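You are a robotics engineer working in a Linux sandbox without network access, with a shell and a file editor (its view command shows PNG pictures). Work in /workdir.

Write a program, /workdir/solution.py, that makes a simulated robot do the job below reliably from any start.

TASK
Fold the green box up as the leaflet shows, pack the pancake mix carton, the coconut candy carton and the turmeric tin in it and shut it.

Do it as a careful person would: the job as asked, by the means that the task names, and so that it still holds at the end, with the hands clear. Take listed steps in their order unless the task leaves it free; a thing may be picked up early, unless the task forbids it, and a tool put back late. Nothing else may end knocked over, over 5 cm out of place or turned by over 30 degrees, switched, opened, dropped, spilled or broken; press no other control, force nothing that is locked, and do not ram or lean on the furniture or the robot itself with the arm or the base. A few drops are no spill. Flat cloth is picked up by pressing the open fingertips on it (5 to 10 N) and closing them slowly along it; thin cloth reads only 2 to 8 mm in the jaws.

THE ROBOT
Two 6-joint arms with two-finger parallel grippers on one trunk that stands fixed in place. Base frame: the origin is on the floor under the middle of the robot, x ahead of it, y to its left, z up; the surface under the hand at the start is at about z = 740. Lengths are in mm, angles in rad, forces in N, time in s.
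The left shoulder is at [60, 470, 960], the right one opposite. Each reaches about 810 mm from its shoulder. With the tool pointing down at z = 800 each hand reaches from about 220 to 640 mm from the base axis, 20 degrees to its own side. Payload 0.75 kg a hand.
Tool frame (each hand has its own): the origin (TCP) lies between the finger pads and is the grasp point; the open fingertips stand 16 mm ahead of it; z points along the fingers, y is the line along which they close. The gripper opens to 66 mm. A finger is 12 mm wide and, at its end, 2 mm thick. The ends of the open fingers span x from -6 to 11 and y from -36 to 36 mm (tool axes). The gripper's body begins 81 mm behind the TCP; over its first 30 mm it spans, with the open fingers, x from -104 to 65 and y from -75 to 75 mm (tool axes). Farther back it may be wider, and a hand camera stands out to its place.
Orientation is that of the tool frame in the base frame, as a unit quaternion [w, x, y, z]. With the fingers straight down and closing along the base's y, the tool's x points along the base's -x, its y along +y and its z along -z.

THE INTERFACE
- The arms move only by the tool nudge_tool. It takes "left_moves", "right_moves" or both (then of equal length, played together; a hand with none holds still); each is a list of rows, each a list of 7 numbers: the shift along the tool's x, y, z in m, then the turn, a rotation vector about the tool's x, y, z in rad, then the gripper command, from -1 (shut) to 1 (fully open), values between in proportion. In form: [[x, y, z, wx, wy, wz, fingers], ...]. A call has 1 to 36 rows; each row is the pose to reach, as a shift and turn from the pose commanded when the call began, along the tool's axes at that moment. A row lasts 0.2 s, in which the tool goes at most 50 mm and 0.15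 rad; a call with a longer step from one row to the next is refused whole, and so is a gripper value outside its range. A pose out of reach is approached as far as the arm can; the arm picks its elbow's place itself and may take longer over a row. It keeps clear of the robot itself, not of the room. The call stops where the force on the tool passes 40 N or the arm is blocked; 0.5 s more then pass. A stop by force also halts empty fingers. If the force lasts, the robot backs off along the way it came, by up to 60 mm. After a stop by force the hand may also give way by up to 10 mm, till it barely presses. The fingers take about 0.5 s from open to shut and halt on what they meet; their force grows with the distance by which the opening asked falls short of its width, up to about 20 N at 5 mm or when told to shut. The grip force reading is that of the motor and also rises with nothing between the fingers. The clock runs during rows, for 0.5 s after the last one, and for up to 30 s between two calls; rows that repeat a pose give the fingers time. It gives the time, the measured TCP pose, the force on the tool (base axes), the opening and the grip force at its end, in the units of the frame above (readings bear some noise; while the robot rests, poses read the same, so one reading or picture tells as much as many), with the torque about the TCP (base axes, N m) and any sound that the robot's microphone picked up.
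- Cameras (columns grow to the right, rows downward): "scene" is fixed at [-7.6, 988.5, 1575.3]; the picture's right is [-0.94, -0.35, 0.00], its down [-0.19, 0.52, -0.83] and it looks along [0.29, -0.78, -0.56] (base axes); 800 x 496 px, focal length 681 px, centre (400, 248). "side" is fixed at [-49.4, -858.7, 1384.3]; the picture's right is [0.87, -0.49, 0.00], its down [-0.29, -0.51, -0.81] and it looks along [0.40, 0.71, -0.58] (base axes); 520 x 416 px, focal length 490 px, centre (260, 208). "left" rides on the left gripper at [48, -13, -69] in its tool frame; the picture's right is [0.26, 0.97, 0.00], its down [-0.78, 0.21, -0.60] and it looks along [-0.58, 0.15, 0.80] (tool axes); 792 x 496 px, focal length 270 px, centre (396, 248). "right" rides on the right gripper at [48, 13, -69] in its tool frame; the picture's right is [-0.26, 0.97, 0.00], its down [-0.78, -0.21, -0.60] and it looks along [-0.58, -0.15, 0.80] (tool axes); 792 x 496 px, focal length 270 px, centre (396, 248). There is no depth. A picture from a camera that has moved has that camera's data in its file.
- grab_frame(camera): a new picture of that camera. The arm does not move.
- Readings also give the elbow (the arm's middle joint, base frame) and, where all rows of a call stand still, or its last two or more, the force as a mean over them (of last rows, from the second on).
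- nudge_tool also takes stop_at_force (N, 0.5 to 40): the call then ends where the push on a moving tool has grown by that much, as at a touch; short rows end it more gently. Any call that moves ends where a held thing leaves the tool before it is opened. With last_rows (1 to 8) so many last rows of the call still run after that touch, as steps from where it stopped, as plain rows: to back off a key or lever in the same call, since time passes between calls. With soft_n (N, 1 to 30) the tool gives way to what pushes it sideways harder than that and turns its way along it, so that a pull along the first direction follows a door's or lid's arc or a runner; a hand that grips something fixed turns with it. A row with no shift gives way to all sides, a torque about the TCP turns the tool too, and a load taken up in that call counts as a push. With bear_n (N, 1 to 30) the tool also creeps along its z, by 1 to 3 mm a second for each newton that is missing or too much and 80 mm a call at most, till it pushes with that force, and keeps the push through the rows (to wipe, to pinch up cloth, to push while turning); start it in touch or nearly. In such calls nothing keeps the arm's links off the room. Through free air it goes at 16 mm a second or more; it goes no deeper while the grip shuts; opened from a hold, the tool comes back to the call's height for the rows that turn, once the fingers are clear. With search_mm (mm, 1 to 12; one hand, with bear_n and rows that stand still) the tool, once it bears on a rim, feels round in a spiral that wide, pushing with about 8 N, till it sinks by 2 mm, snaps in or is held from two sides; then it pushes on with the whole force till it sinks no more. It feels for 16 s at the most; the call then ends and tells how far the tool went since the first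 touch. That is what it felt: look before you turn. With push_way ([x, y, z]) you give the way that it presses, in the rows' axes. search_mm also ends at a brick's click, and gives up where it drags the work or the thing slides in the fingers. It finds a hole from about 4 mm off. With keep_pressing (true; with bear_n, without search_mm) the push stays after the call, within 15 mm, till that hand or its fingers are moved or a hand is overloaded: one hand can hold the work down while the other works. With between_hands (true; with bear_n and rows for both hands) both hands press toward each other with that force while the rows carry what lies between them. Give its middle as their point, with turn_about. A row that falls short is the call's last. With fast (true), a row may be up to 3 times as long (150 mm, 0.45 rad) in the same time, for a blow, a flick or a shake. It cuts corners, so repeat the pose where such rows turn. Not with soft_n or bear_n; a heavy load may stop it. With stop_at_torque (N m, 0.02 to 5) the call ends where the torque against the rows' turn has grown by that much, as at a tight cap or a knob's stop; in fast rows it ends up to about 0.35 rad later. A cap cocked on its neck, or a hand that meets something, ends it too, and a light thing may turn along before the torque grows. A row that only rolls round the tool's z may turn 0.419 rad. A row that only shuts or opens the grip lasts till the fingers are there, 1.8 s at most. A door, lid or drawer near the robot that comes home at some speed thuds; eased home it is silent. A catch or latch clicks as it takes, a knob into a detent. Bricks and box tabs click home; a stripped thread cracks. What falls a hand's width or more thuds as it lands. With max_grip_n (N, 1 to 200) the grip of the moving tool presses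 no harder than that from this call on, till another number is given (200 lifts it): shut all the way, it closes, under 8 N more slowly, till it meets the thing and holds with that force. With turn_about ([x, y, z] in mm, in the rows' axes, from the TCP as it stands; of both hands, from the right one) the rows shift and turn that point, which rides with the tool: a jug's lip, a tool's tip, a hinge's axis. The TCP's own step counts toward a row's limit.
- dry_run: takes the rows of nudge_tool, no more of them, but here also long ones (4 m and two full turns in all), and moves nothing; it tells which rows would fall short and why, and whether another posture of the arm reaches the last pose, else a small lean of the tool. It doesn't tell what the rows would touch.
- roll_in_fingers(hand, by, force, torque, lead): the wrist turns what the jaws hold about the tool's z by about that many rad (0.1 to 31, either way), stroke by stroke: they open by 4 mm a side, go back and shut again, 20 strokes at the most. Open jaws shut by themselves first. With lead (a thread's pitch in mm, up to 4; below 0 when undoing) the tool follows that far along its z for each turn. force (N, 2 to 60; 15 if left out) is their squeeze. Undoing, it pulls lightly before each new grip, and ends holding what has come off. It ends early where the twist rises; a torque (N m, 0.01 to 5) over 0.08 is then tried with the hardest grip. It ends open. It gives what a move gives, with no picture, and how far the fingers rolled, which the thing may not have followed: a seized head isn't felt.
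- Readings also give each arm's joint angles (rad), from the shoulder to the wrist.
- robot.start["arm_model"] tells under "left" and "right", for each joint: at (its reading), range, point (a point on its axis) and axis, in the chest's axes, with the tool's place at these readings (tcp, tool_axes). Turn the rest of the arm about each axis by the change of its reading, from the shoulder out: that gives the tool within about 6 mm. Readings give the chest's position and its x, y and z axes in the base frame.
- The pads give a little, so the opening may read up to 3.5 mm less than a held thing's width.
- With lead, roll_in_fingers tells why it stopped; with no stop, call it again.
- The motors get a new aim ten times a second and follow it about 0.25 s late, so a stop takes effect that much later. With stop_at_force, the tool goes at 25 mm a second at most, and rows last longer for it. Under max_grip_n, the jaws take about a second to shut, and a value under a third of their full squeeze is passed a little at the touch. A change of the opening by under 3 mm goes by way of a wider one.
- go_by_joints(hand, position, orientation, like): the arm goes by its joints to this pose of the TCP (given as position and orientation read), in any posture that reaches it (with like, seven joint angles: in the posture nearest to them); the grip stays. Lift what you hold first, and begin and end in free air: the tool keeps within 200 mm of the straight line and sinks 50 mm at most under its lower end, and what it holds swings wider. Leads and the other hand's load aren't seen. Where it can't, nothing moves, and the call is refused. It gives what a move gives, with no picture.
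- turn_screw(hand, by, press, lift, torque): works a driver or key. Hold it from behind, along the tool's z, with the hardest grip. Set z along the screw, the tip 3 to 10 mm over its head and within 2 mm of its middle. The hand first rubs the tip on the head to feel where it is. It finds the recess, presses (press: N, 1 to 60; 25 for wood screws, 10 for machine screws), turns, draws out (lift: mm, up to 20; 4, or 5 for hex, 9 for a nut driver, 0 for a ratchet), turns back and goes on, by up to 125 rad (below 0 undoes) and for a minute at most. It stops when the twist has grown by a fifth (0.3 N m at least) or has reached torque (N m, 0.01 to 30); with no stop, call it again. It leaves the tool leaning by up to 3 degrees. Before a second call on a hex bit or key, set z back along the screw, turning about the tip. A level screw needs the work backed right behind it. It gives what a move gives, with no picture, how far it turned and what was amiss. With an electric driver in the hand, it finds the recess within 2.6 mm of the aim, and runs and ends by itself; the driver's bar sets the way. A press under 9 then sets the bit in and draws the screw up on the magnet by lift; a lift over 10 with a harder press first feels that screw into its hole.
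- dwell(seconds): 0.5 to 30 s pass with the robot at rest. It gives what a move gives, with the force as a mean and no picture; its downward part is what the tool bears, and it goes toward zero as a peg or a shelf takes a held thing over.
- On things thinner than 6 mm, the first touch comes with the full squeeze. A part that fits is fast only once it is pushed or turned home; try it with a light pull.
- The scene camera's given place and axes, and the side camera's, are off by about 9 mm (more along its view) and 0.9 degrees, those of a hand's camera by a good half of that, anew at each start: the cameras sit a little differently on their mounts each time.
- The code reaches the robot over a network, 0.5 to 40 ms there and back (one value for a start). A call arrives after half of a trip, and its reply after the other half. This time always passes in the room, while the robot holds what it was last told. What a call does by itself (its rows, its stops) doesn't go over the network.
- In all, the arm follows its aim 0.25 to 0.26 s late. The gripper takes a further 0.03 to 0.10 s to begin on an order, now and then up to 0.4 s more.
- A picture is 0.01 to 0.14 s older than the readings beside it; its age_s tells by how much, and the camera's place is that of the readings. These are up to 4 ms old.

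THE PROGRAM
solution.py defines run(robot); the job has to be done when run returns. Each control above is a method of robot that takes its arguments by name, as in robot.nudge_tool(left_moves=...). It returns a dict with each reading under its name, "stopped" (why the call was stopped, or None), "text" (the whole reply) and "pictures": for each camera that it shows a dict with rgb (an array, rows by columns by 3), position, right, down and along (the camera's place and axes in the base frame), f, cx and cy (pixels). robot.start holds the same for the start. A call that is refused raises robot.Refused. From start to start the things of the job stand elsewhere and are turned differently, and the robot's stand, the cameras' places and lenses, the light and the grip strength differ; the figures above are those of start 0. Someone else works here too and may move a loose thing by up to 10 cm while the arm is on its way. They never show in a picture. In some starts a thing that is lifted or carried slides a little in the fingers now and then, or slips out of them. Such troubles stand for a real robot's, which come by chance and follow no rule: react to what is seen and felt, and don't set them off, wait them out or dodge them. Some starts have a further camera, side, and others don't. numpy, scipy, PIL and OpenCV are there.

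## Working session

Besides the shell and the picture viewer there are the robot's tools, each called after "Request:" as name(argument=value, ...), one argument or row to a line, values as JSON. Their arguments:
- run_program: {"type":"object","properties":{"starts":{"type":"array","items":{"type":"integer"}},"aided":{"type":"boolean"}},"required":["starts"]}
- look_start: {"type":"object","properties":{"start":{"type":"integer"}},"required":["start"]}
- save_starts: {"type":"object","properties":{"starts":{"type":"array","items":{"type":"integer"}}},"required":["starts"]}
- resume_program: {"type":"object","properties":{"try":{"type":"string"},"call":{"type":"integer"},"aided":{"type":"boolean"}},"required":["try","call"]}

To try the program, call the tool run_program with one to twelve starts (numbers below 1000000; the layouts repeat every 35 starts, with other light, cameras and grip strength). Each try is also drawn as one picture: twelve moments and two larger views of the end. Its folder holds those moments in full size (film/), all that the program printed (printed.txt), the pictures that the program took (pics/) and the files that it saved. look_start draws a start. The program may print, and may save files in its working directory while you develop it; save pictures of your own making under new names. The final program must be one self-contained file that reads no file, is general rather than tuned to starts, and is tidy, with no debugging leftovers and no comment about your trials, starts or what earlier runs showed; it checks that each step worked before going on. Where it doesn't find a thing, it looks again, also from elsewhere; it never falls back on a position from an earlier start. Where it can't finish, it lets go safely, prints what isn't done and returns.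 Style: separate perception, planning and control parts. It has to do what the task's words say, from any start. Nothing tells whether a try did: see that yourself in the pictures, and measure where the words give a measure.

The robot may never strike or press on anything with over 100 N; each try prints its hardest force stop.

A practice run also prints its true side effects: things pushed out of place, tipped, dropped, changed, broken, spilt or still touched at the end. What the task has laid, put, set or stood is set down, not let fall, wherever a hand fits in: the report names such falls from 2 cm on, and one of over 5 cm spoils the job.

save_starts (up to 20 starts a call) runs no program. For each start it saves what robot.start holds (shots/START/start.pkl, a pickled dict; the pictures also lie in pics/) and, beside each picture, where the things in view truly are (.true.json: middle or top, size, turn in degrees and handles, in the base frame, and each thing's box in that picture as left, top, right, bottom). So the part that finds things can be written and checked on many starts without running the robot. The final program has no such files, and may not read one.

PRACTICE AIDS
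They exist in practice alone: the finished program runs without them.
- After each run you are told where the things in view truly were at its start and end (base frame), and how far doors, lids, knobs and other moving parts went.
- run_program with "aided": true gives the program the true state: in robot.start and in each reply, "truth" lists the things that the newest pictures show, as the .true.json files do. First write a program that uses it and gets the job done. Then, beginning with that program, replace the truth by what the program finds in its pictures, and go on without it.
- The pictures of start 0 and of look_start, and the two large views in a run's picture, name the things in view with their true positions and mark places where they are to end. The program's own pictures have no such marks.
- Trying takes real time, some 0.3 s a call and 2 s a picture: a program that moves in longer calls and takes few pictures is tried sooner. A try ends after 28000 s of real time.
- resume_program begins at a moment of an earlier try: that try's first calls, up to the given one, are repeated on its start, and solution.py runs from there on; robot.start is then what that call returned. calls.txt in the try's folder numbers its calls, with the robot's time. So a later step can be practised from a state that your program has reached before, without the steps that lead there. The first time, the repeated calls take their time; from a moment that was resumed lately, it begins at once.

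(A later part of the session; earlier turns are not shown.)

```bash
cd /workdir; cat src/e_job.py
```

```text
# =====================================================================================
# CONTROL: the job
# =====================================================================================

class Job:
    def __init__(self, robot):
        self.hands = Hands(robot)
        self.arms = {h: self.hands[h].arm for h in HANDS}
        self.cameras = [name for name in robot.start["pictures"] if name not in HANDS]
        self.box = self.leaflet = self.table = self.table_edge = None
        self.places, self.riding, self.pins, self.loose = {}, {}, {}, {}

    def obstacles(self, without=None, leaflet=True):
        """Balls on the leaflet and on the goods that lie about."""
        goods = [good_balls(n, T) for n, T in self.places.items() if n != without and n not in self.riding]
        return np.vstack([np.zeros((0, 4)), *goods] + ([leaflet_balls(self.leaflet)] if leaflet and self.leaflet is not None else []))

    def look_from(self, left, right):
        poses = {"left": looking_pose(1, *left), "right": looking_pose(-1, *right)}
        self.hands.move({h: [T, T] for h, T in poses.items()}, step=45)
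        return [self.hands.look(h) for h in HANDS]

    def survey(self):
        """Find everything, and calibrate both arms on the blank's outline."""
        hands = self.hands
        calibrations = [hands[h].calibration for h in HANDS]
        first = [hands.look(h) for h in HANDS]
        high = first + [view for look in HIGH_LOOKS for view in self.look_from(look, look)]
        fixed = [hands.look(camera) for camera in self.cameras]
        place = find_blank(high + fixed)
        if place is None:
            raise Failed("the green box was not found")
        low = [view for looks in zip(INNER_LOOKS, OUTER_LOOKS) for view in self.look_from(*looks)]
        hands.move({"left": [looking_pose(1, *OUTER_LOOKS[-1])]}, step=45)
        low += [view for looks in list(zip(OUTER_LOOKS, INNER_LOOKS))[::-1] for view in self.look_from(*looks)]
        box, _, _ = fit_box(high, Box(place), shift=25, reaches=(40, 30, 20, 12, 8, 5), calibrations=calibrations)
        self.box, agreeing, _ = fit_box(high + low, box, shift=25, reaches=(30, 20, 12, 8, 5, 3, 3), calibrations=calibrations)
        fit_box(fixed, self.box, shift=0.01, reaches=(20, 12, 8, 5, 3))
        hands.mounts = {camera: view.camera for camera, view in zip(self.cameras, fixed)}
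        views = high + low + fixed
        self.leaflet, self.table_edge = find_leaflet(high + fixed), find_table_edge(high + fixed)
        self.table = find_table(views)
        if self.leaflet is not None:
            x, y = apply(inverse(self.leaflet), np.dstack([GRID, np.zeros(GRID.shape[:2])]))[..., :2].transpose(2, 0, 1)
            self.table &= (x < 0) | (np.abs(y) > 215)
        print("survey", agreeing, np.round(self.box.place[:2, 3]), "edge", self.table_edge, "leaflet", np.round(self.leaflet[:2, 3]))  # DEBUG
        for name in GOODS:
            self.look_for(name, views)
        for hand in HANDS[::-1]:
            self.park(hand)

    def look_over(self, look=HIGH_LOOKS[1]):
        """Pictures of the whole table, with both hands high up and out of the way."""
        for h in HANDS[::-1]:
            self.go(h, Way(looking_pose(self.arms[h].side, *look), OPEN))
        return [self.hands.look(camera) for camera in (*HANDS, *self.cameras)]

    def look_for(self, name, views=()):
        """Find a good wherever it lies on the table, from more places as long as it does not show."""
        views = list(views)
        for look in (None, *HIGH_LOOKS[::-1], OUTER_LOOKS[-1]):
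            views += self.look_over(look) if look else []
            place = find_good(views, name, self.table) if views else None
            if place is not None:
                self.places[name] = place
                return
        raise Failed(f"the {name} was not found")

    def expect(self, name, usual, low=None, high=None):
        """Take a crease to stand at its usual degrees. With a range, the next look measures it."""
        self.box = self.box.folded({name: rad(usual)})
        if high is not None:
            self.loose[name] = (low, high)

    def locate(self, views=(), cameras=None):
        """Bring the model of the box up to date, with new pictures of all cameras that see anything."""
        cameras = [h for h in HANDS if h not in self.pins] + self.cameras if cameras is None else cameras
        views = [*views, *map(self.hands.look, cameras)]
        loose, self.loose = self.loose, {}
        self.keep("see", views, dict(guess=(self.box.place, self.box.angles), loose=loose, pins=list(self.pins)))  # DEBUG
        box = track_box(views, self.box, loose, 4 if self.pins else 9)
        print("  misfit %.3f" % misfit(views, box))  # DEBUG
        if misfit(views, box) > 0.04:
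            box = min(box, track_box(views, search_place(views, self.box), loose, 9), key=lambda b: misfit(views, b))
        shift, self.box = apart(self.box.place, box.place)[0], box
        for name in self.riding:
            self.places[name] = box.place @ self.riding[name]
        if self.pins and shift > 25:
            raise Failed("the box has moved")

    def inspect(self, worker, stance):
        """Locate the box from where a hand is and also from aside, so that even a slight lift of a panel shows."""
        hands = self.hands
        here, views = Way(hands[worker].goal, OPEN), [hands.look(worker)]
        obstacles = np.vstack([self.obstacles(), standing_balls(self.box), hands.balls(other(worker))])
        glance = plan_glance(self.arms[worker], self.box, stance, obstacles)
        if glance:
            self.go(worker, glance)
        self.locate(views)
        if glance:
            self.go(worker, here)

    def workplace(self, x, y, yaw, margin):
        """A place for the box near the wanted one, well on the table and clear of the leaflet."""
        place = on_table(max(x, self.table_edge + 60), y, rad(yaw))
        return place if self.leaflet is None else clear_of_leaflet(self.box, place, self.leaflet, margin)

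    def make_room(self, target):
        for name in sorted(GOODS, key=lambda name: -abs(self.places[name][1, 3])):
            if in_the_way(name, self.places[name], self.box, target):
                self.carry(name, free_spot(name, self.places[name], self.box, target, self.table, self.table_edge, self.obstacles(name)))

    def angle(self, name):
        """How far a crease is folded, in degrees. The two creases of the wall's top count as one."""
        return np.degrees(self.box.angles[name] + (self.box.angles["inner"] if name == "top" else 0))

    def go(self, name, way):
        self.hands.go(name, way, np.vstack([self.obstacles(), standing_balls(self.box)]))

    def park(self, name):
        point = np.array([330.0, 380.0 * self.arms[name].side, 900.0])
        self.go(name, Way(pose(point, leaning(self.arms[name], point, 0)), OPEN))

    def press(self, ways, force, above=35):
        """Bring hands down on way points till each bears with about this force."""
        for h, way in ways.items():
            self.go(h, way.shifted(above * Z))
            self.pins[h] = (way, force, 0.6 * force)
        self.hands.move({h: [w.shifted(8 * Z)] for h, w in ways.items()}, step=9, free=False)
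        self.hands.move({h: [w.shifted(0 * Z, -Z * share * force) for share in (0, 0.3, 0.6)] for h, w in ways.items()}, step=6, free=False)
        self.keep_pressing()
        return {h: self.pins[h][2] for h in ways}

    def keep_pressing(self):
        """Put right the force of the hands that hold something down."""
        for _ in range(4):
            ways = {}
            for h, (way, force, push) in self.pins.items():
                missing = force - self.hands[h].force[2]
                if abs(missing) > 3.5:
                    push = max(push + np.clip(0.8 * missing, -8, 8), 0.4 * force)
                    self.pins[h], ways[h] = (way, force, push), [way.shifted(0 * Z, -Z * push)]
            if not ways:
                break
            self.hands.move(ways, free=False)

    def let_up(self, *names, height=45):
        goals = {h: self.hands[h].goal for h in names}
        self.pins = {h: pin for h, pin in self.pins.items() if h not in names}
        self.hands.move({h: [T, pose(10 * Z) @ T, pose(height * Z) @ T] for h, T in goals.items()}, step=10, free=False)

    def drag(self, place):
        """Slide the blank to a place with a hand at each end of its floor."""
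        plans = plan_drag(self.arms, self.box, place, self.table_edge, self.obstacles())
        spots, plans = {h: (0, plans[h][0], CARD) for h in HANDS}, {h: plans[h][1] for h in HANDS}
        push = self.press(plans, 14)
        hands = self.hands
        first = {h: hands[h].pose[:3, 3] for h in HANDS}
        shifts = {h: [apply(blend(self.box.place, place, share), spot) - apply(self.box.place, spot)
                      for share in np.linspace(0.125, 1, 8)] for h, spot in spots.items()}
        hands.move({h: [plans[h].shifted(s, -Z * push[h]) for s in shifts[h]] for h in HANDS}, step=8, free=False)
        lead = dict.fromkeys(HANDS, 0 * Z)
        for _ in range(3):
            short = {h: (shifts[h][-1] - hands[h].pose[:3, 3] + first[h]) * (1, 1, 0) for h in HANDS}

            if max(map(np.linalg.norm, short.values())) < 3:
                break
            lead = {h: lead[h] + short[h] for h in HANDS}
            hands.move({h: [plans[h].shifted(shifts[h][-1] + lead[h], -Z * push[h])] for h in HANDS}, step=5, free=False)
        for hand in (hands[h] for h in HANDS):
            hand.aim = hand.q
        self.let_up(*HANDS)
        self.box = Box(place, self.box.angles)
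        self.locate()

    def touch_down(self, name, way):
        """Lower a hand toward a way point in small steps, till it rests lightly on what lies about there."""
        hands, hand = self.hands, self.hands[name]
        hands.move({name: [way.shifted(10 * Z), way.shifted(5 * Z)]}, step=4, free=False)
        free, lowest, unmoved = hand.force[2], hand.pose[2, 3], 0
        for height in np.arange(3.8, -18, -1.2):
            hands.move({name: [way.shifted(height * Z)]}, free=False)
            unmoved = (unmoved + 1) * (hand.pose[2, 3] > lowest - 0.4)
            lowest = hand.pose[2, 3]
            eased = 1.5 * unmoved * (lowest < way.T[2, 3] + 2.5)

            if unmoved and hand.force[2] > free + 7 - eased:
                break

    def raise_end(self, stance):
        """Lift the lid's end of the blank by friction on its edge, so that it comes to rest a little off the table."""
        hands, hand = self.hands, self.hands["right"]
        hands.move({"right": [stance.way(stance.OUTER, stance.length + 14, 9, SCOOP)]}, max_grip_n=200)
        hands.settle("right")
        self.touch_down("right", stance.way(stance.OUTER, stance.length + 14, -CARD / 2, SCOOP))
        hands.set_grip("right", [0.0] * 6, 4)
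        self.report("edge w%.0f" % hand.width, "right", stance)  # DEBUG
        first = stance.place(hand.pose, stance.OUTER, hand.width)[1]
        hand.restart_from(holding_way(stance, 0, first - 7, -9))
        ways = [holding_way(stance, 0, first - low, -7) for low in (5, 3, 3)]
        radius, width = stance.length + 13 - (OPEN - hand.width) / 2, hand.width
        ways += [edge_way(stance, a, radius, first, width) for a in (0.2, 0.6, 1.2, 2, 3.5, 5.5, 8, 11, 14, 17, 20, 23, 23, 23)]
        hands.move({"right": ways}, step=13, free=False, slew=0.008, max_grip_n=5)
        self.report("raised w%.0f" % hand.width, "right", stance)  # DEBUG
        hands.move({"right": [edge_way(stance, a, radius, first, width) for a in (23, 23, 18, 13, 9)]}, step=13, free=False, max_grip_n=5)
        self.report("lowered w%.0f" % hand.width, "right", stance)  # DEBUG
        hands.set_grip("right", [OPEN] * 2, 200)
        hands.move({"right": [stance.way(stance.OUTER, stance.length + 14, 62, SCOOP)]}, step=15, free=False)
        self.expect("lid", 3, 0, 16)

    def bend_lid(self, stance, angle):
        """Get a fingertip under the lid's end and fold it up well beyond where it is to rest."""
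        hands = self.hands
        out, up = stance.edge(angle)
        low = max(up - 16, 2.5)
        hands.move({"right": [stance.way(stance.OUTER, out + 14, low + rise, RAMP) for rise in (20, 0)]}, step=12, free=False)
        hands.settle("right")
        hands.move({"right": [stance.way(stance.OUTER, out - 22, low, RAMP)]}, step=6, free=False)
        self.report("under", "right", stance)  # DEBUG
        hands.move({"right": bending_ways(stance, np.linspace(angle + 4, LID_SET, 12))}, step=20, free=False)
        hands.dwell(4)
        self.report("up", "right", stance)  # DEBUG
        ways = bending_ways(stance, np.linspace(LID_SET, 0.4 * LID_SET, 6))
        hands.move({"right": ways + [ways[-1].shifted(stance.frame[:3, :3] @ (45, 0, 20))]}, step=20, free=False)
        self.expect("lid", 35, 0, 50)

    def crease_lid(self):
        """Fold the lid up some way, and crease its wings and its flap while they are in the air."""
        stance, swept = plan_precrease(self.arms, self.box, "lid", self.obstacles())
        lid = card_balls(self.box.folded({"lid": rad(LID_SET)}), family("lid"))
        pin = plan_pin(self.arms["left"], self.box, [(0, 128), (0, 136)], [(swept, 16, 0), (lid, 8, 0), (standing_balls(self.box), 4, 0), (self.obstacles(), 15, 0)])
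        self.park("left")
        self.go("right", stance.way(stance.OUTER, stance.length + 14, 30, SCOOP))
        self.press({"left": pin}, 20)
        self.locate()
        for _ in range(7):
            if self.angle("lid") > 25:
                break
            if self.angle("lid") > 2:
                self.bend_lid(stance.on(self.box), self.angle("lid"))
            else:
                self.raise_end(stance.on(self.box))
            self.inspect("right", stance)
        else:
            raise Failed("the lid could not be lifted")
        for name in ("far wing", "near wing", "flap"):
            for _ in range(2):
                if self.angle(name) < PRECREASED and self.angle("lid") > 10:
                    self.turn_pinched(name, *((108, 1) if name == "flap" else (88, self.angle("lid"))))
                    self.locate()
        self.let_up("left")
        self.locate()

    def turn_pinched(self, name, final, lid):
        """Pinch a wing or the flap of the raised lid and turn it to some degrees, while the lid comes to some others."""
        hands, first = self.hands, (self.angle(name), self.angle("lid"))
        hold = plan_pinch(self.arms, self.box, name, np.linspace(first, (final, lid), 5), np.vstack([self.obstacles(), hands.balls("left")]))
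        start = pinching_ways(self.box, name, *hold, [first], 36.0)[0]
        self.go("right", start.shifted(-(95 if "wing" in name else 55) * start.T[:3, 2]))
        hands.move({"right": [start]}, step=12)
        hands.settle("right")
        hands.set_grip("right", [0.0] * 3, 200)
        print(" pinched", name, hold, hands["right"].width, short(true_box(hands)))  # DEBUG
< truncated lines 266-478 >
..., "pin", np.round(apply(inverse(self.box.place) @ pin.T, pin.at)), np.round(pin.T[:3, 2], 2))  # DEBUG
        self.park("left")
        self.press({"right": pin}, 22)
        if self.angle("top") < 80:
            self.curl_inner_wall(stance)
        stance = stance.on(self.box)
        ways = rolling_ways(stance, self.angle("front"), self.angle("top"))
        self.go("left", ways[0].shifted(-25 * ways[0].T[:3, 2] + 20 * Z))
        hands.move({"left": ways[:1]}, step=10)
        for way in ways[1:]:
            hands.move({"left": [way]}, step=6, free=False)
            b = true_box(hands, True); print("inner", np.round(stance.on(b).place(hands["left"].pose, -1, hands["left"].width)), "w%.0f" % hands["left"].width, "F", np.round(stance.across(hands["left"].force)), [round(np.degrees(b.angles[n])) for n in ("front", "top", "inner", "near side", "far side", "near front ear", "far front ear")], np.round(b.place[:2, 3]))  # DEBUG
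        for name in family("front"):
            self.expect(name, 90)
        self.fix_tabs(stance)
        self.expect("front", 90, 39, 93)
        self.locate()
        self.let_up("right")

    def snap_tabs(self, stance):
        """Pinch the double wall low down, ease it upward till the tabs ride over the floor, and push them into their slots."""
        hands = self.hands

        def pinch(up, width, push=0):
            return Way(stance.way(stance.MIDDLE, -5 - width / 7, up, 0, 0).T, width, -Z * push)

        hands.move({"left": [pinch(25, 28), pinch(8, 28)] + [pinch(8, 0)] * 5}, step=3, free=False, max_grip_n=200)
        for up in (13, 17, 21):
            hands.move({"left": [pinch(up, 0)] * 3}, step=3, free=False)
            print("snap", hands["left"].width)  # DEBUG
            if hands["left"].width < 11:
                break
        for push in (14, 22, 29):
            if hands["left"].force[2] < 25:
                hands.move({"left": [pinch(up - 2, 0, push)] * 6}, free=False)
                print("pushed", hands["left"].force, short(true_box(hands))[:32])  # DEBUG
        hands.move({"left": [pinch(up - 2, width) for width in (0, 14, 20, 30)]}, free=False)

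    def fix_tabs(self, stance):
        """Work the inner wall's tabs into their slots, till both are heard to click home."""
        self.hands.heard = ""
        for _ in range(4):
            self.snap_tabs(stance)
            self.let_up("left", height=55)
            self.press({"left": wall_hold(self.box, 0, 0.0, True)}, 27)
            self.hands.dwell(2)
            print("seated", short(true_box(self.hands))[:32])  # DEBUG
            self.let_up("left")
            if self.hands.heard.count("click") >= 2:
                return
            self.go("left", Way(stance.way(stance.MIDDLE, -14, 75, 0, 0).T, 44.0))
            self.hands.move({"left": [Way(stance.way(stance.MIDDLE, -14, 35, 0, 0).T, 44.0)]}, step=10, free=False)
        raise Failed("the tabs did not click home")

    def spot_good(self, worker, name):
        """Measure a good's place with one hand's camera. Gives whether it plainly lies about where it was thought."""
        view, guess = self.hands.look(worker), self.places[name]
        place, sharpness = fit_good([view], name, guess, guess[2, 3] - TABLE_Z)
        print("  spot", name[:7], np.round(place[:2, 3] - guess[:2, 3]), round(sharpness, 2))  # DEBUG
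        self.keep("spot", [view], (name, guess))  # DEBUG
        if sharpness < GOODS[name].plain or apart(place, guess)[0] > 25:
            return False
        self.places[name] = pose(place[:3, 3], guess[:3, :3]) if GOODS[name].round else place
        return True

    def pick_up(self, name, berth):
        """Take a good off what it lies on. Gives the hand, its hold on the good, and how the good is to lie."""
        hands = self.hands
        for tries_left in (2, 1, 0):
            worker, hold, end = plan_carry(self.arms, name, self.places[name], berth, self.obstacles(name), standing_balls(self.box))
            self.park(other(worker))
            self.go(worker, Way(pose(80 * Z) @ self.places[name] @ hold, OPEN))
            before = self.places[name]
            if self.spot_good(worker, name) or not tries_left:
                break
            self.look_for(name)
            if apart(before, self.places[name])[0] < 8:
                self.go(worker, Way(pose(80 * Z) @ before @ hold, OPEN))
                self.places[name] = before
                break
        place = self.places[name]
        hands.move({worker: [pose(up * Z) @ place @ hold for up in (55, 28)]})
        hands.settle(worker)
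        hands.move({worker: [place @ hold]}, step=8)
        hands.set_grip(worker, [0.0] * 4, 200)
        print(name[:7], worker, "width", hands[worker].width, hands.reply[worker + "_gripper_force"], np.round(berth[:2, 3]))  # DEBUG
        hands.move({worker: [pose(up * Z) @ place @ hold for up in (14, 14, 14)]}, step=4, free=False)
        print("  lifted", hands[worker].width, hands[worker].force)  # DEBUG
        return worker, hold, end

    def carry(self, name, berth):
        """Pick a good up and set it down on a berth. One that slips out is looked for and taken again."""
        hands, width = self.hands, GOODS[name].size[1]
        for _ in range(5):
            worker, hold, end = self.pick_up(name, berth)
            height = TABLE_Z + carrying_height(self.places[name], end, np.vstack([self.obstacles(name, False), standing_balls(self.box)]))
            ways = [pose((*T[:2, 3], height), T[:3, :3]) @ hold for T in (self.places[name], end)]
            for path, step in ((ways[:1], 15), (ways, 20), ([pose(12 * Z) @ end @ hold], 10)):
                if abs(hands[worker].width - width + 1) < 5:
                    hands.move({worker: path}, step=step, free=False)
                    hands.settle(worker)
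                    print("  carried", hands[worker].width, hands[worker].force)  # DEBUG
            if abs(hands[worker].width - width + 1) < 5:
                hands.move({worker: [pose(-1 * Z) @ end @ hold]}, step=4, free=False)
                hands.set_grip(worker, [width + 7] * 3, 200)
                self.let_up(worker, height=60)
                hands.move({worker: [Way(pose(80 * Z) @ end @ hold, OPEN)] * 3})
                self.places[name] = end
                self.spot_good(worker, name)
                return
            hands.set_grip(worker, [OPEN] * 2, 200)
            self.let_up(worker)
            self.look_for(name)
        raise Failed(f"the {name} could not be carried")

    def pack(self, name):
        self.carry(name, self.box.place @ GOODS[name].berth)
        self.locate()
        if in_the_box(name, self.places[name], self.box):
            self.riding[name] = inverse(self.box.place) @ self.places[name]

    def tow(self, place):
        """Pull the box to a place by its front wall."""
        hands = self.hands
        self.park("right")
        self.go("left", wall_hold(self.box, -45, OPEN))
        self.locate()
        self.go("left", wall_hold(self.box, -20, 34.0))
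        hands.move({"left": [wall_hold(self.box, 20, 34.0)]}, step=12)
        hands.set_grip("left", [0.0] * 3, 200)
        there = Box(place, self.box.angles)
        hands.move({"left": [wall_hold(there, 19, 0.0)]}, step=12, free=False)
        hands.set_grip("left", [34.0] * 2, 200)
        self.let_up("left", height=60)
        self.box = there
        self.locate()

    def lid_note(self, tag):  # DEBUG
        b = true_box(self.hands, True); S = Stance(b, "back", 0, 0, 1)  # DEBUG
        tips = {h: [np.round(apply(inverse(S.frame) @ self.hands[h].pose, (4, s * self.hands[h].width / 2, 16))[[0, 2]]).tolist() for s in (1, -1)] for h in HANDS}  # DEBUG
        print(tag, [round(np.degrees(b.angles[n])) for n in ("back", "lid", "flap", "near wing", "far wing")], np.round(b.place[:2, 3]), round(np.degrees(yaw_of(b.place))), tips, [np.round(S.across(self.hands[h].force)).tolist() for h in HANDS])  # DEBUG

    def lift_lid(self, stance):
        """Raise the back wall by the flap, till it stays well up."""
        hands, flap = self.hands, self.angle("flap")
        start = lifting_ways(stance, flap, [0], 34.0)[0]
        self.go("right", start.shifted(-45 * start.T[:3, 2]))
        hands.move({"right": [start]}, step=12)
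        hands.set_grip("right", [0.0] * 3, 200)
        self.lid_note("pinched w%.1f" % hands["right"].width)  # DEBUG
        hands.move({"right": lifting_ways(stance, flap, np.linspace(0, LID_LIFTED, 12))}, step=18, free=False)
        hands.dwell(3)
        self.lid_note("lifted w%.1f" % hands["right"].width)  # DEBUG
        back = lifting_ways(stance, flap, np.linspace(LID_LIFTED, 40, 5))
        free = Way(back[-1].T, 40.0)
        hands.move({"right": back + [free, free, free.shifted(-50 * free.T[:3, 2])]}, step=18, free=False)
        self.expect("back", 33, 0, 60)
        self.expect("lid", self.angle("lid"), 0, 35)
        self.locate()

    def shut(self):
        hands = self.hands
        lifting, pushing, pin = plan_lid(self.arms, self.box, self.obstacles())
        print("== lid", lifting.lean, lifting.flip, pushing.lean, pushing.flip, np.round(apply(inverse(self.box.place) @ pin.T, pin.at)), np.round(pin.T[:3, 2], 2))  # DEBUG
        self.park("right")
        self.press({"left": pin}, 14)
        self.locate()
        if self.angle("back") + self.angle("lid") < 28:
            self.lift_lid(lifting.on(self.box))
        self.lid_note("rest")  # DEBUG
        ways = pushing_ways(pushing.on(self.box), np.linspace(self.angle("back") + self.angle("lid") - 10, 125, 14))
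        self.go("right", ways[0].shifted(-30 * ways[0].T[:3, 2]))
        for part in (ways[:5], ways[5:10], ways[10:]):
            hands.move({"right": part}, step=15, free=False)
            self.lid_note("pushed")  # DEBUG
        self.box = self.box.folded({"back": rad(90), "lid": rad(37)})
        self.pins = {}
        hands.move({"left": [pose(-up * pin.T[:3, 2] + 0.4 * up * Z) @ pin.T for up in (0, 15, 70)]}, step=12, free=False)
        self.locate()
        pushing = pushing.on(self.box)
        hands.move({"right": pushing_ways(pushing, np.linspace(125, LID_HELD, 5))}, step=10, free=False)
        self.lid_note("lower")  # DEBUG
        hands.move({"right": bracing_ways(pushing)}, step=8, free=False)
        self.lid_note("braced")  # DEBUG
        self.expect("lid", LID_HELD - 90, 40, 75)
        self.locate()
        stance = plan_tuck(self.arms, self.box, np.vstack([self.obstacles(), hands.balls("right")]))
        ways = tucking_ways(stance)
        self.go("left", ways[0].shifted(-25 * ways[0].T[:3, 2]))
        for way in ways:
            hands.move({"left": [way]}, step=5, free=False)
            self.lid_note("tuck")  # DEBUG
        hands.move({"left": [stance.way(stance.OUTER, *lid_point(a, 165), 15, OPEN, (0, -push))
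                             for a, push in ((171, 0), (175, 3), (180, 8), (180, 12))]}, step=5, free=False)
        self.lid_note("shut")  # DEBUG
        hands.dwell(3)
        self.let_up(*HANDS)
        self.lid_note("end")  # DEBUG
        self.expect("lid", 90)
        self.expect("flap", 90)
        self.review(("back", "lid", "near wing", "far wing", "flap"))

    def withdraw(self):
        """Let go of everything and take both hands up."""
        self.pins = {}
        for h in HANDS:
            hand = self.hands[h]
            hand.grip = min(hand.width + 10, OPEN)
            for _ in range(2):
                try:
                    T = hand.pose
                    rise = max(TABLE_Z + 105 - T[2, 3], 0)
                    self.hands.move({h: [T, T] + [pose(share * (0.7 * rise * Z - 0.3 * rise * T[:3, 2])) @ T for share in (0.2, 1)]},
                                    step=12, free=False, max_grip_n=200)
                    break
                except Failed as trouble:
                    print(f"Withdrawing the {h} hand: {trouble}")

    def review(self, creases):
        """Look at the box from high up, with some creases anywhere in their travel."""
        self.loose = {name: TRAVEL[name.split()[-1]] for name in creases}
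        self.locate(self.look_over(), [])

    def attempt(self, what, creases, step, *arguments):
        """Run a step that works on some creases. Where it goes wrong, let go and see how things stand."""
        try:
            step(*arguments)
        except (Failed, self.hands.robot.Refused) as trouble:
            print(f"Trouble with {what}: {trouble}")
            self.withdraw()
            self.review(creases)
        state(self)  # DEBUG

    def bring_to(self, move, x, y, yaw, margin):
        """Get the box to about a place."""
        target = self.workplace(x, y, yaw, margin)
        for near in ((13, rad(4.5)), (15, rad(6)), (22, rad(8))):
            if np.any(np.greater(apart(self.box.place, target), near)):
                self.attempt("placing the box", (), move, target)

    def achieve(self, what, least, place, step, *arguments):
        """With the box in a place, try a step till some creases are seen to be folded by their least degrees."""
        for tries_left in (3, 2, 1, 0):
            if all(self.angle(name) > degrees - 4 * (3 - tries_left) for name, degrees in least.items()):
                return
            if tries_left:
                self.bring_to(*place)
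                self.attempt(what, dict.fromkeys(n for name in least for n in family(name)), step, *arguments)
        raise Failed(f"{what} did not work")

    def fold_tray(self):
        self.make_room(self.workplace(390, 15, 172, 12))
        for name, margin in (("far side", 14), ("near side", 8)):
            self.achieve("folding the " + name, {name: 87}, (self.drag, 390, 15, 172, margin), self.fold_over, name, 158, 5)
        place = (self.drag, 387, 8, 180, 8)
        for end, final in (("front", 154), ("back", 160)):
            least = {f"{side} {end} ear": EAR_FOLDED for side in ("near", "far")}
            self.achieve(f"folding the {end} ears", least, place, self.fold_ears, end, final)
        self.achieve("folding the front wall", {"front": 84, "top": 170}, place, self.fold_front)

    def fold_lid(self):
        place = (self.tow, 385, 160, 180, 12)
        least = dict.fromkeys(("far wing", "near wing", "flap"), PRECREASED) | {"lid": -9}
        self.achieve("creasing the lid", least, place, self.crease_lid)
        for name in ("far wing", "near wing"):
            self.achieve("folding the " + name, {name: 90}, place, self.fold_over, name, 164, 5)

    def pack_goods(self):
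        for name in GOODS:
            for _ in range(3):
                if name not in self.riding:
                    self.attempt("packing the " + name, (), self.pack, name)
            if name not in self.riding:
                raise Failed(f"the {name} could not be packed")

    def shut_box(self):
        self.achieve("shutting the box", {"back": 88, "lid": 88}, (self.tow, 385, 30, 180, 12), self.shut)
```

```bash
cd /workdir; sed -n 262,480p src/e_job.py
```

```text
        hands.move({"right": [start]}, step=12)
        hands.settle("right")
        hands.set_grip("right", [0.0] * 3, 200)
        print(" pinched", name, hold, hands["right"].width, short(true_box(hands)))  # DEBUG
        hands.move({"right": pinching_ways(self.box, name, *hold, np.linspace(first, (final, lid), 14))}, step=25, free=False)
        hands.dwell(2.5)
        print(" turned", hands["right"].width, hands["right"].force, short(true_box(hands)), np.round(true_box(hands).place[:2, 3]))  # DEBUG
        back = pinching_ways(self.box, name, *hold, np.linspace((final, lid), (final / 2, max(lid, 6)), 6))
        free = Way(back[-1].T, 30.0)
        hands.move({"right": back + [free, free, free.shifted(-(95 if "wing" in name else 55) * free.T[:3, 2])]}, step=20, free=False)
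        self.expect(name, 0.6 * final - 6, 0, 90)
        self.expect("lid", max(lid, 12), 0, 45)

    def catch_edge(self, worker, stance, force):
        """Set the outer fingertip on the table beside a flat edge and shut it softly against that. Gives its height."""
        hands, hand = self.hands, self.hands[worker]
        hands.move({worker: [stance.way(stance.OUTER, stance.length + 9, 9, SCOOP)]}, max_grip_n=200)
        hands.settle(worker)
        way = stance.way(stance.OUTER, stance.length + 5, -CARD / 2, SCOOP)
        self.touch_down(worker, way)
        give = stance.across(hand.give(way.at, stance.frame[:3, 0] * (force + 4)))
        sink, T = max((5 + give[0]) * np.sin(rad(-SCOOP)) + give[1], 0) + 1, hand.goal
        ways = [Way(pose(-Z * sink * share) @ T, width) for share, width in ((0.3, OPEN), (0.55, 56), (0.8, 46), (1, 34), (1, 0), (1, 0), (1, 0))]
        hands.move({worker: ways}, step=50, free=False, max_grip_n=force)
        self.tipnote("caught", worker, stance)  # DEBUG
        return stance.place(hand.pose, stance.OUTER, hand.width)[1] - np.sin(rad(-SCOOP)) * (OPEN - hand.width) / 2

    def lever_side(self, worker, stance):
        """Crease a flat side by one of its ears, which is far easier to lift, so that it stays off the table."""
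        hands, hand = self.hands, self.hands[worker]
        low = self.catch_edge(worker, stance, 6)
        hand.restart_from(levering_ways(stance, low - 7, [(0, 0)])[0])
        ways = [levering_ways(stance, low - slack, [(0, 0)])[0] for slack in (5, 3.5, 2, 1)]
        deep = self.angle(stance.ear) > 7
        ways += levering_ways(stance, low, LEVER_STEPS if deep else LEVER_STEPS[:7])
        hands.move({worker: ways}, step=20, free=False, slew=0.010, max_grip_n=6)
        self.tipnote("levered", worker, stance)  # DEBUG
        self.expect(stance.name, 15 if deep else 1, 0, 36)
        self.expect(stance.ear, 27 if deep else 13, -3, 60)
        self.let_panel_go(worker, stance)

    def lift_by_tip(self, worker, stance):
        """Crease a flat panel that bends easily by friction on its edge, so that it stays off the table."""
        hands, hand = self.hands, self.hands[worker]
        low = self.catch_edge(worker, stance, 6)
        hand.restart_from(holding_way(stance, 0, low - 7, 4))
        ways = [holding_way(stance, 0, low - slack, 4) for slack in (5, 3.5, 2, 1)]
        ways += [holding_way(stance, a, polar(stance.length, a)[1] + low, 4) for a in 56 * np.linspace(0.08, 1, 12) ** 1.5]
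        hands.move({worker: ways}, step=20, free=False, slew=0.010, max_grip_n=6)
        self.tipnote("tipped", worker, stance)  # DEBUG
        self.expect("top", 13, 0, 39)
        self.expect("inner", 4)
        self.let_panel_go(worker, stance)

    def let_panel_go(self, worker, stance):
        hand = self.hands[worker]
        outs = stance.place(hand.pose, stance.OUTER, hand.width)[0] + 20, stance.length + 9
        self.hands.set_grip(worker, [OPEN], 200)
        self.hands.move({worker: [stance.way(stance.OUTER, out, 66, SCOOP) for out in outs]}, step=12, free=False)

    def lift_panel(self, worker, stance):
        """Get a fingertip well under a raised edge and carry it on till it stands steeply."""
        hands, hand, angle = self.hands, self.hands[worker], self.angle(stance.name)
        out, up = stance.edge(angle)
        low = max(up - 11, 1.5)
        hands.move({worker: [stance.way(stance.OUTER, out + beside, height, SCOOP) for beside, height in ((12, 62), (10, low + 8), (5, low))]},
                   step=12, free=False, max_grip_n=200)
        hands.set_grip(worker, [0.0] * 5, 6)
        self.tipnote("deep", worker, stance)  # DEBUG
        ways = [holding_way(stance, a, stance.edge(a)[1] + max(low - up, -9), 4) for a in np.linspace(angle, 66, 10)]
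        hands.move({worker: ways}, step=20, free=False, slew=0.010, max_grip_n=7)
        self.tipnote("raised", worker, stance)  # DEBUG

    def tipnote(self, tag, worker, stance):  # DEBUG
        b = true_box(self.hands); stance = stance.on(b)  # DEBUG
        print(" ", tag, np.round(b.place[:2, 3]), round(np.degrees(yaw_of(b.place))), short(b, 0.01), "tip", np.round(stance.place(self.hands[worker].pose, 1, self.hands[worker].width), 1), "w%.0f" % self.hands[worker].width, np.round(stance.across(self.hands[worker].force)), np.round(self.hands[other(worker)].force))  # DEBUG

    def get_behind(self, worker, stance):
        """Lift a panel till it is seen to lean on the fingertip. Gives the stance as the box then lies."""
        name = stance.name
        self.locate()
        for _ in range(8):
            self.keep_pressing()
            stance, rest, front = stance.on(self.box), self.angle(name), self.angle("front")
            if rest > 52:
                out, up = stance.edge(min(rest, 85))
                self.hands.move({worker: [stance.way(stance.OUTER, out + 14, up + rise, SCOOP) for rise in (15, -12)]}, step=12, free=False)
                return stance
            if rest >= 6:
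                self.lift_panel(worker, stance)
                if name == "top":
                    self.expect("front", 23)
                self.expect(name, 48 if name == "top" else 77, 0, 93)
                self.locate()
                if self.angle(name) > (32 if name == "top" else 55):
                    return stance.on(self.box)
                self.let_panel_go(worker, stance)
                if name == "top":
                    self.expect("front", front, 0, 30)
                self.expect(name, rest, 0, 60)
            elif "side" in name:
                self.lever_side(worker, ear_stance(self.box, stance))
            elif name == "top":
                self.lift_by_tip(worker, stance)
            else:
                break
            self.inspect(worker, stance)
        raise Failed(f"the {name} could not be lifted")

    def push_over(self, worker, stance, final, hold):
        """Fold a raised panel over to some degrees, and hold it there."""
        hands, hand, finger = self.hands, self.hands[worker], stance.OUTER
        radius = stance.length - 10

        def tip():
            return stance.place(hand.pose, finger, hand.width)

        hand.grip = hand.width
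        over = min(final, 132)
        if "side" in stance.name:
            hands.move({worker: sweeping_ways(stance, np.linspace(0, 90, 7))}, step=20, free=False, max_grip_n=200)
            hands.dwell(1)
            self.tipnote("swept", worker, stance)  # DEBUG
            hands.move({worker: sweeping_ways(stance, np.linspace(75, 0, 6))}, step=20, free=False)
            self.tipnote("back", worker, stance)  # DEBUG
        ways = over_ways(stance, np.linspace(88, over, 6))
        hands.move({worker: ways}, step=6, free=False, max_grip_n=200)
        self.report("over", worker, stance)  # DEBUG
        aim, goal = polar(radius, over, CARD / 2), polar(radius, final, CARD / 2)
        aim += (aim - tip()).clip(-5, 5) * (1, 0)
        for _ in range(8 * (final > over)):
            miss = tip()[1] - goal[1]
            if miss < 1:
                break
            aim += np.clip(min(0.7 * miss + 1.5, (30 - np.linalg.norm(hand.force)) / 2), 0, 10) * np.array([-0.45, -1])
            hands.move({worker: [stance.way(finger, *aim, SCOOP / 2, AJAR, (-3, -5))] * 6}, step=3, free=False)
            self.report("down", worker, stance)  # DEBUG
        hands.dwell(hold)
        self.report("held", worker, stance)  # DEBUG
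        ways = [stance.way(finger, *polar(radius - 3, a, 6), SCOOP / 2, AJAR) for a in np.linspace(final - 15, 0.6 * final, 3)]
        out = polar(stance.length, 0.6 * final - 8)[0] + 10
        ways += [stance.way(finger, out, up, SCOOP / 2, AJAR) for up in (radius, stance.length + 25)]
        hands.move({worker: ways}, step=12, free=False)
        self.report("done", worker, stance)  # DEBUG

    def fold_over(self, name, final, hold):
        """Crease a panel so far over that it springs back to about upright."""
        worker, stance, pin = plan_fold(self.arms, self.box.folded({"back": 0, "lid": 0}), name, final, self.obstacles())
        print("==", name, worker, stance.along, stance.lean, stance.flip, "pin", np.round(apply(inverse(stance.frame) @ pin.T, pin.at)), np.round(pin.T[:3, 2], 2))  # DEBUG
        self.park(other(worker))
        self.go(worker, stance.way(stance.OUTER, stance.length + 8, 70 if "side" in name else 90, SCOOP))
        self.press({other(worker): pin}, 22, 35 if "side" in name else 60)
        if "wing" in name:
            self.expect("lid", 0)
        self.push_over(worker, self.get_behind(worker, stance), final, hold)
        self.expect(name, 0.6 * final - 5, 30, 111)
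        if "side" in name:
            self.expect(name.replace("side", "front ear"), -21)
            self.expect(name.replace("side", "back ear"), -21)
        self.locate()
        self.let_up(other(worker))
        if "wing" in name:
            self.expect("lid", 7, 0, 20)
            self.locate()

    def turn_ear(self, worker, name, hold, final):
        """Pinch an ear and turn it about its crease to some degrees."""
        hands, angle = self.hands, self.angle(name)
        self.go(worker, ear_ways(self.box, name, *hold, [angle], OPEN)[0].shifted(55 * Z))
        self.expect(name, angle, angle - 30, angle + 30)
        self.locate()
        angle = self.angle(name)
        start = ear_ways(self.box, name, *hold, [angle], 30.0)[0]
        hands.move({worker: [start.shifted(35 * Z), start]}, step=12)
        hands.settle(worker)
        first = max(angle, EAR_GRIPPED)
        hands.move({worker: ear_ways(self.box, name, *hold, np.linspace(angle, first + 0.1, 4), 18.0)}, step=10, free=False)
        hands.set_grip(worker, [0.0] * 5, 10)
        there = ear_ways(self.box, name, *hold, np.linspace(first, final, 20))
        hands.move({worker: there}, step=25, free=False)
        hands.dwell(2.5)
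        print(name, hold, "pushed", np.degrees(true_box(hands).angles[name]).round(), np.degrees(true_box(hands).angles[PANELS[name].parent]).round(), hands[worker].force, hands[worker].width, apart(hands[worker].pose, there[-1].T))  # DEBUG
        back = ear_ways(self.box, name, *hold, [-90, *np.linspace(final, 90, 7)])[2:]
        free = Way(back[-1].T, 24.0)
        hands.move({worker: back + [free, free, free, free.shifted(25 * Z), Way(free.shifted(55 * Z).T, OPEN)]},
                   step=25, free=False, max_grip_n=200)
        self.expect(name, 88, -45, 108)
        self.locate()

    def fold_ears(self, end, final):
        worker, holds, pin = plan_ears(self.arms, self.box, end, self.obstacles())
        self.park(worker)
        self.press({other(worker): pin}, 15)
        for name, hold in holds.items():
            if self.angle(name) < EAR_FOLDED:
                self.turn_ear(worker, name, hold, final)
        self.let_up(other(worker))

    def curl_inner_wall(self, stance):
        """Crease the inner wall till its edge stands well off the table."""
        inner = Stance(self.box, "top", 0, stance.lean, stance.flip)
        self.go("left", inner.way(inner.OUTER, inner.length + 8, inner.length + 10, SCOOP))
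        inner = self.get_behind("left", inner)
        self.hands["left"].grip = self.hands["left"].width
        ways = [inner.way(inner.OUTER, out, 45, SCOOP, 40.0, (-4, 0)) for out in (16, 6, 35, 64)]
        self.hands.move({"left": ways[:2]}, step=6, free=False, max_grip_n=200)
        self.report("curled", "left", inner)  # DEBUG
        self.hands.move({"left": [way.shifted(0 * Z) for way in ways[2:]] + [ways[-1].shifted(25 * Z)]}, step=10, free=False)
        self.expect("inner", 6)
        self.expect("top", 17, 0, 60)
        self.expect("front", 20, 0, 45)
        self.inspect("left", stance)

    def fold_front(self):
        hands = self.hands
        stance, pin = plan_front(self.arms, self.box, self.obstacles())
        print("== front", stance.lean, stance.flip, "pin", np.round(apply(inverse(self.box.place) @ pin.T, pin.at)), np.round(pin.T[:3, 2], 2))  # DEBUG
        self.park("left")
        self.press({"right": pin}, 22)
```

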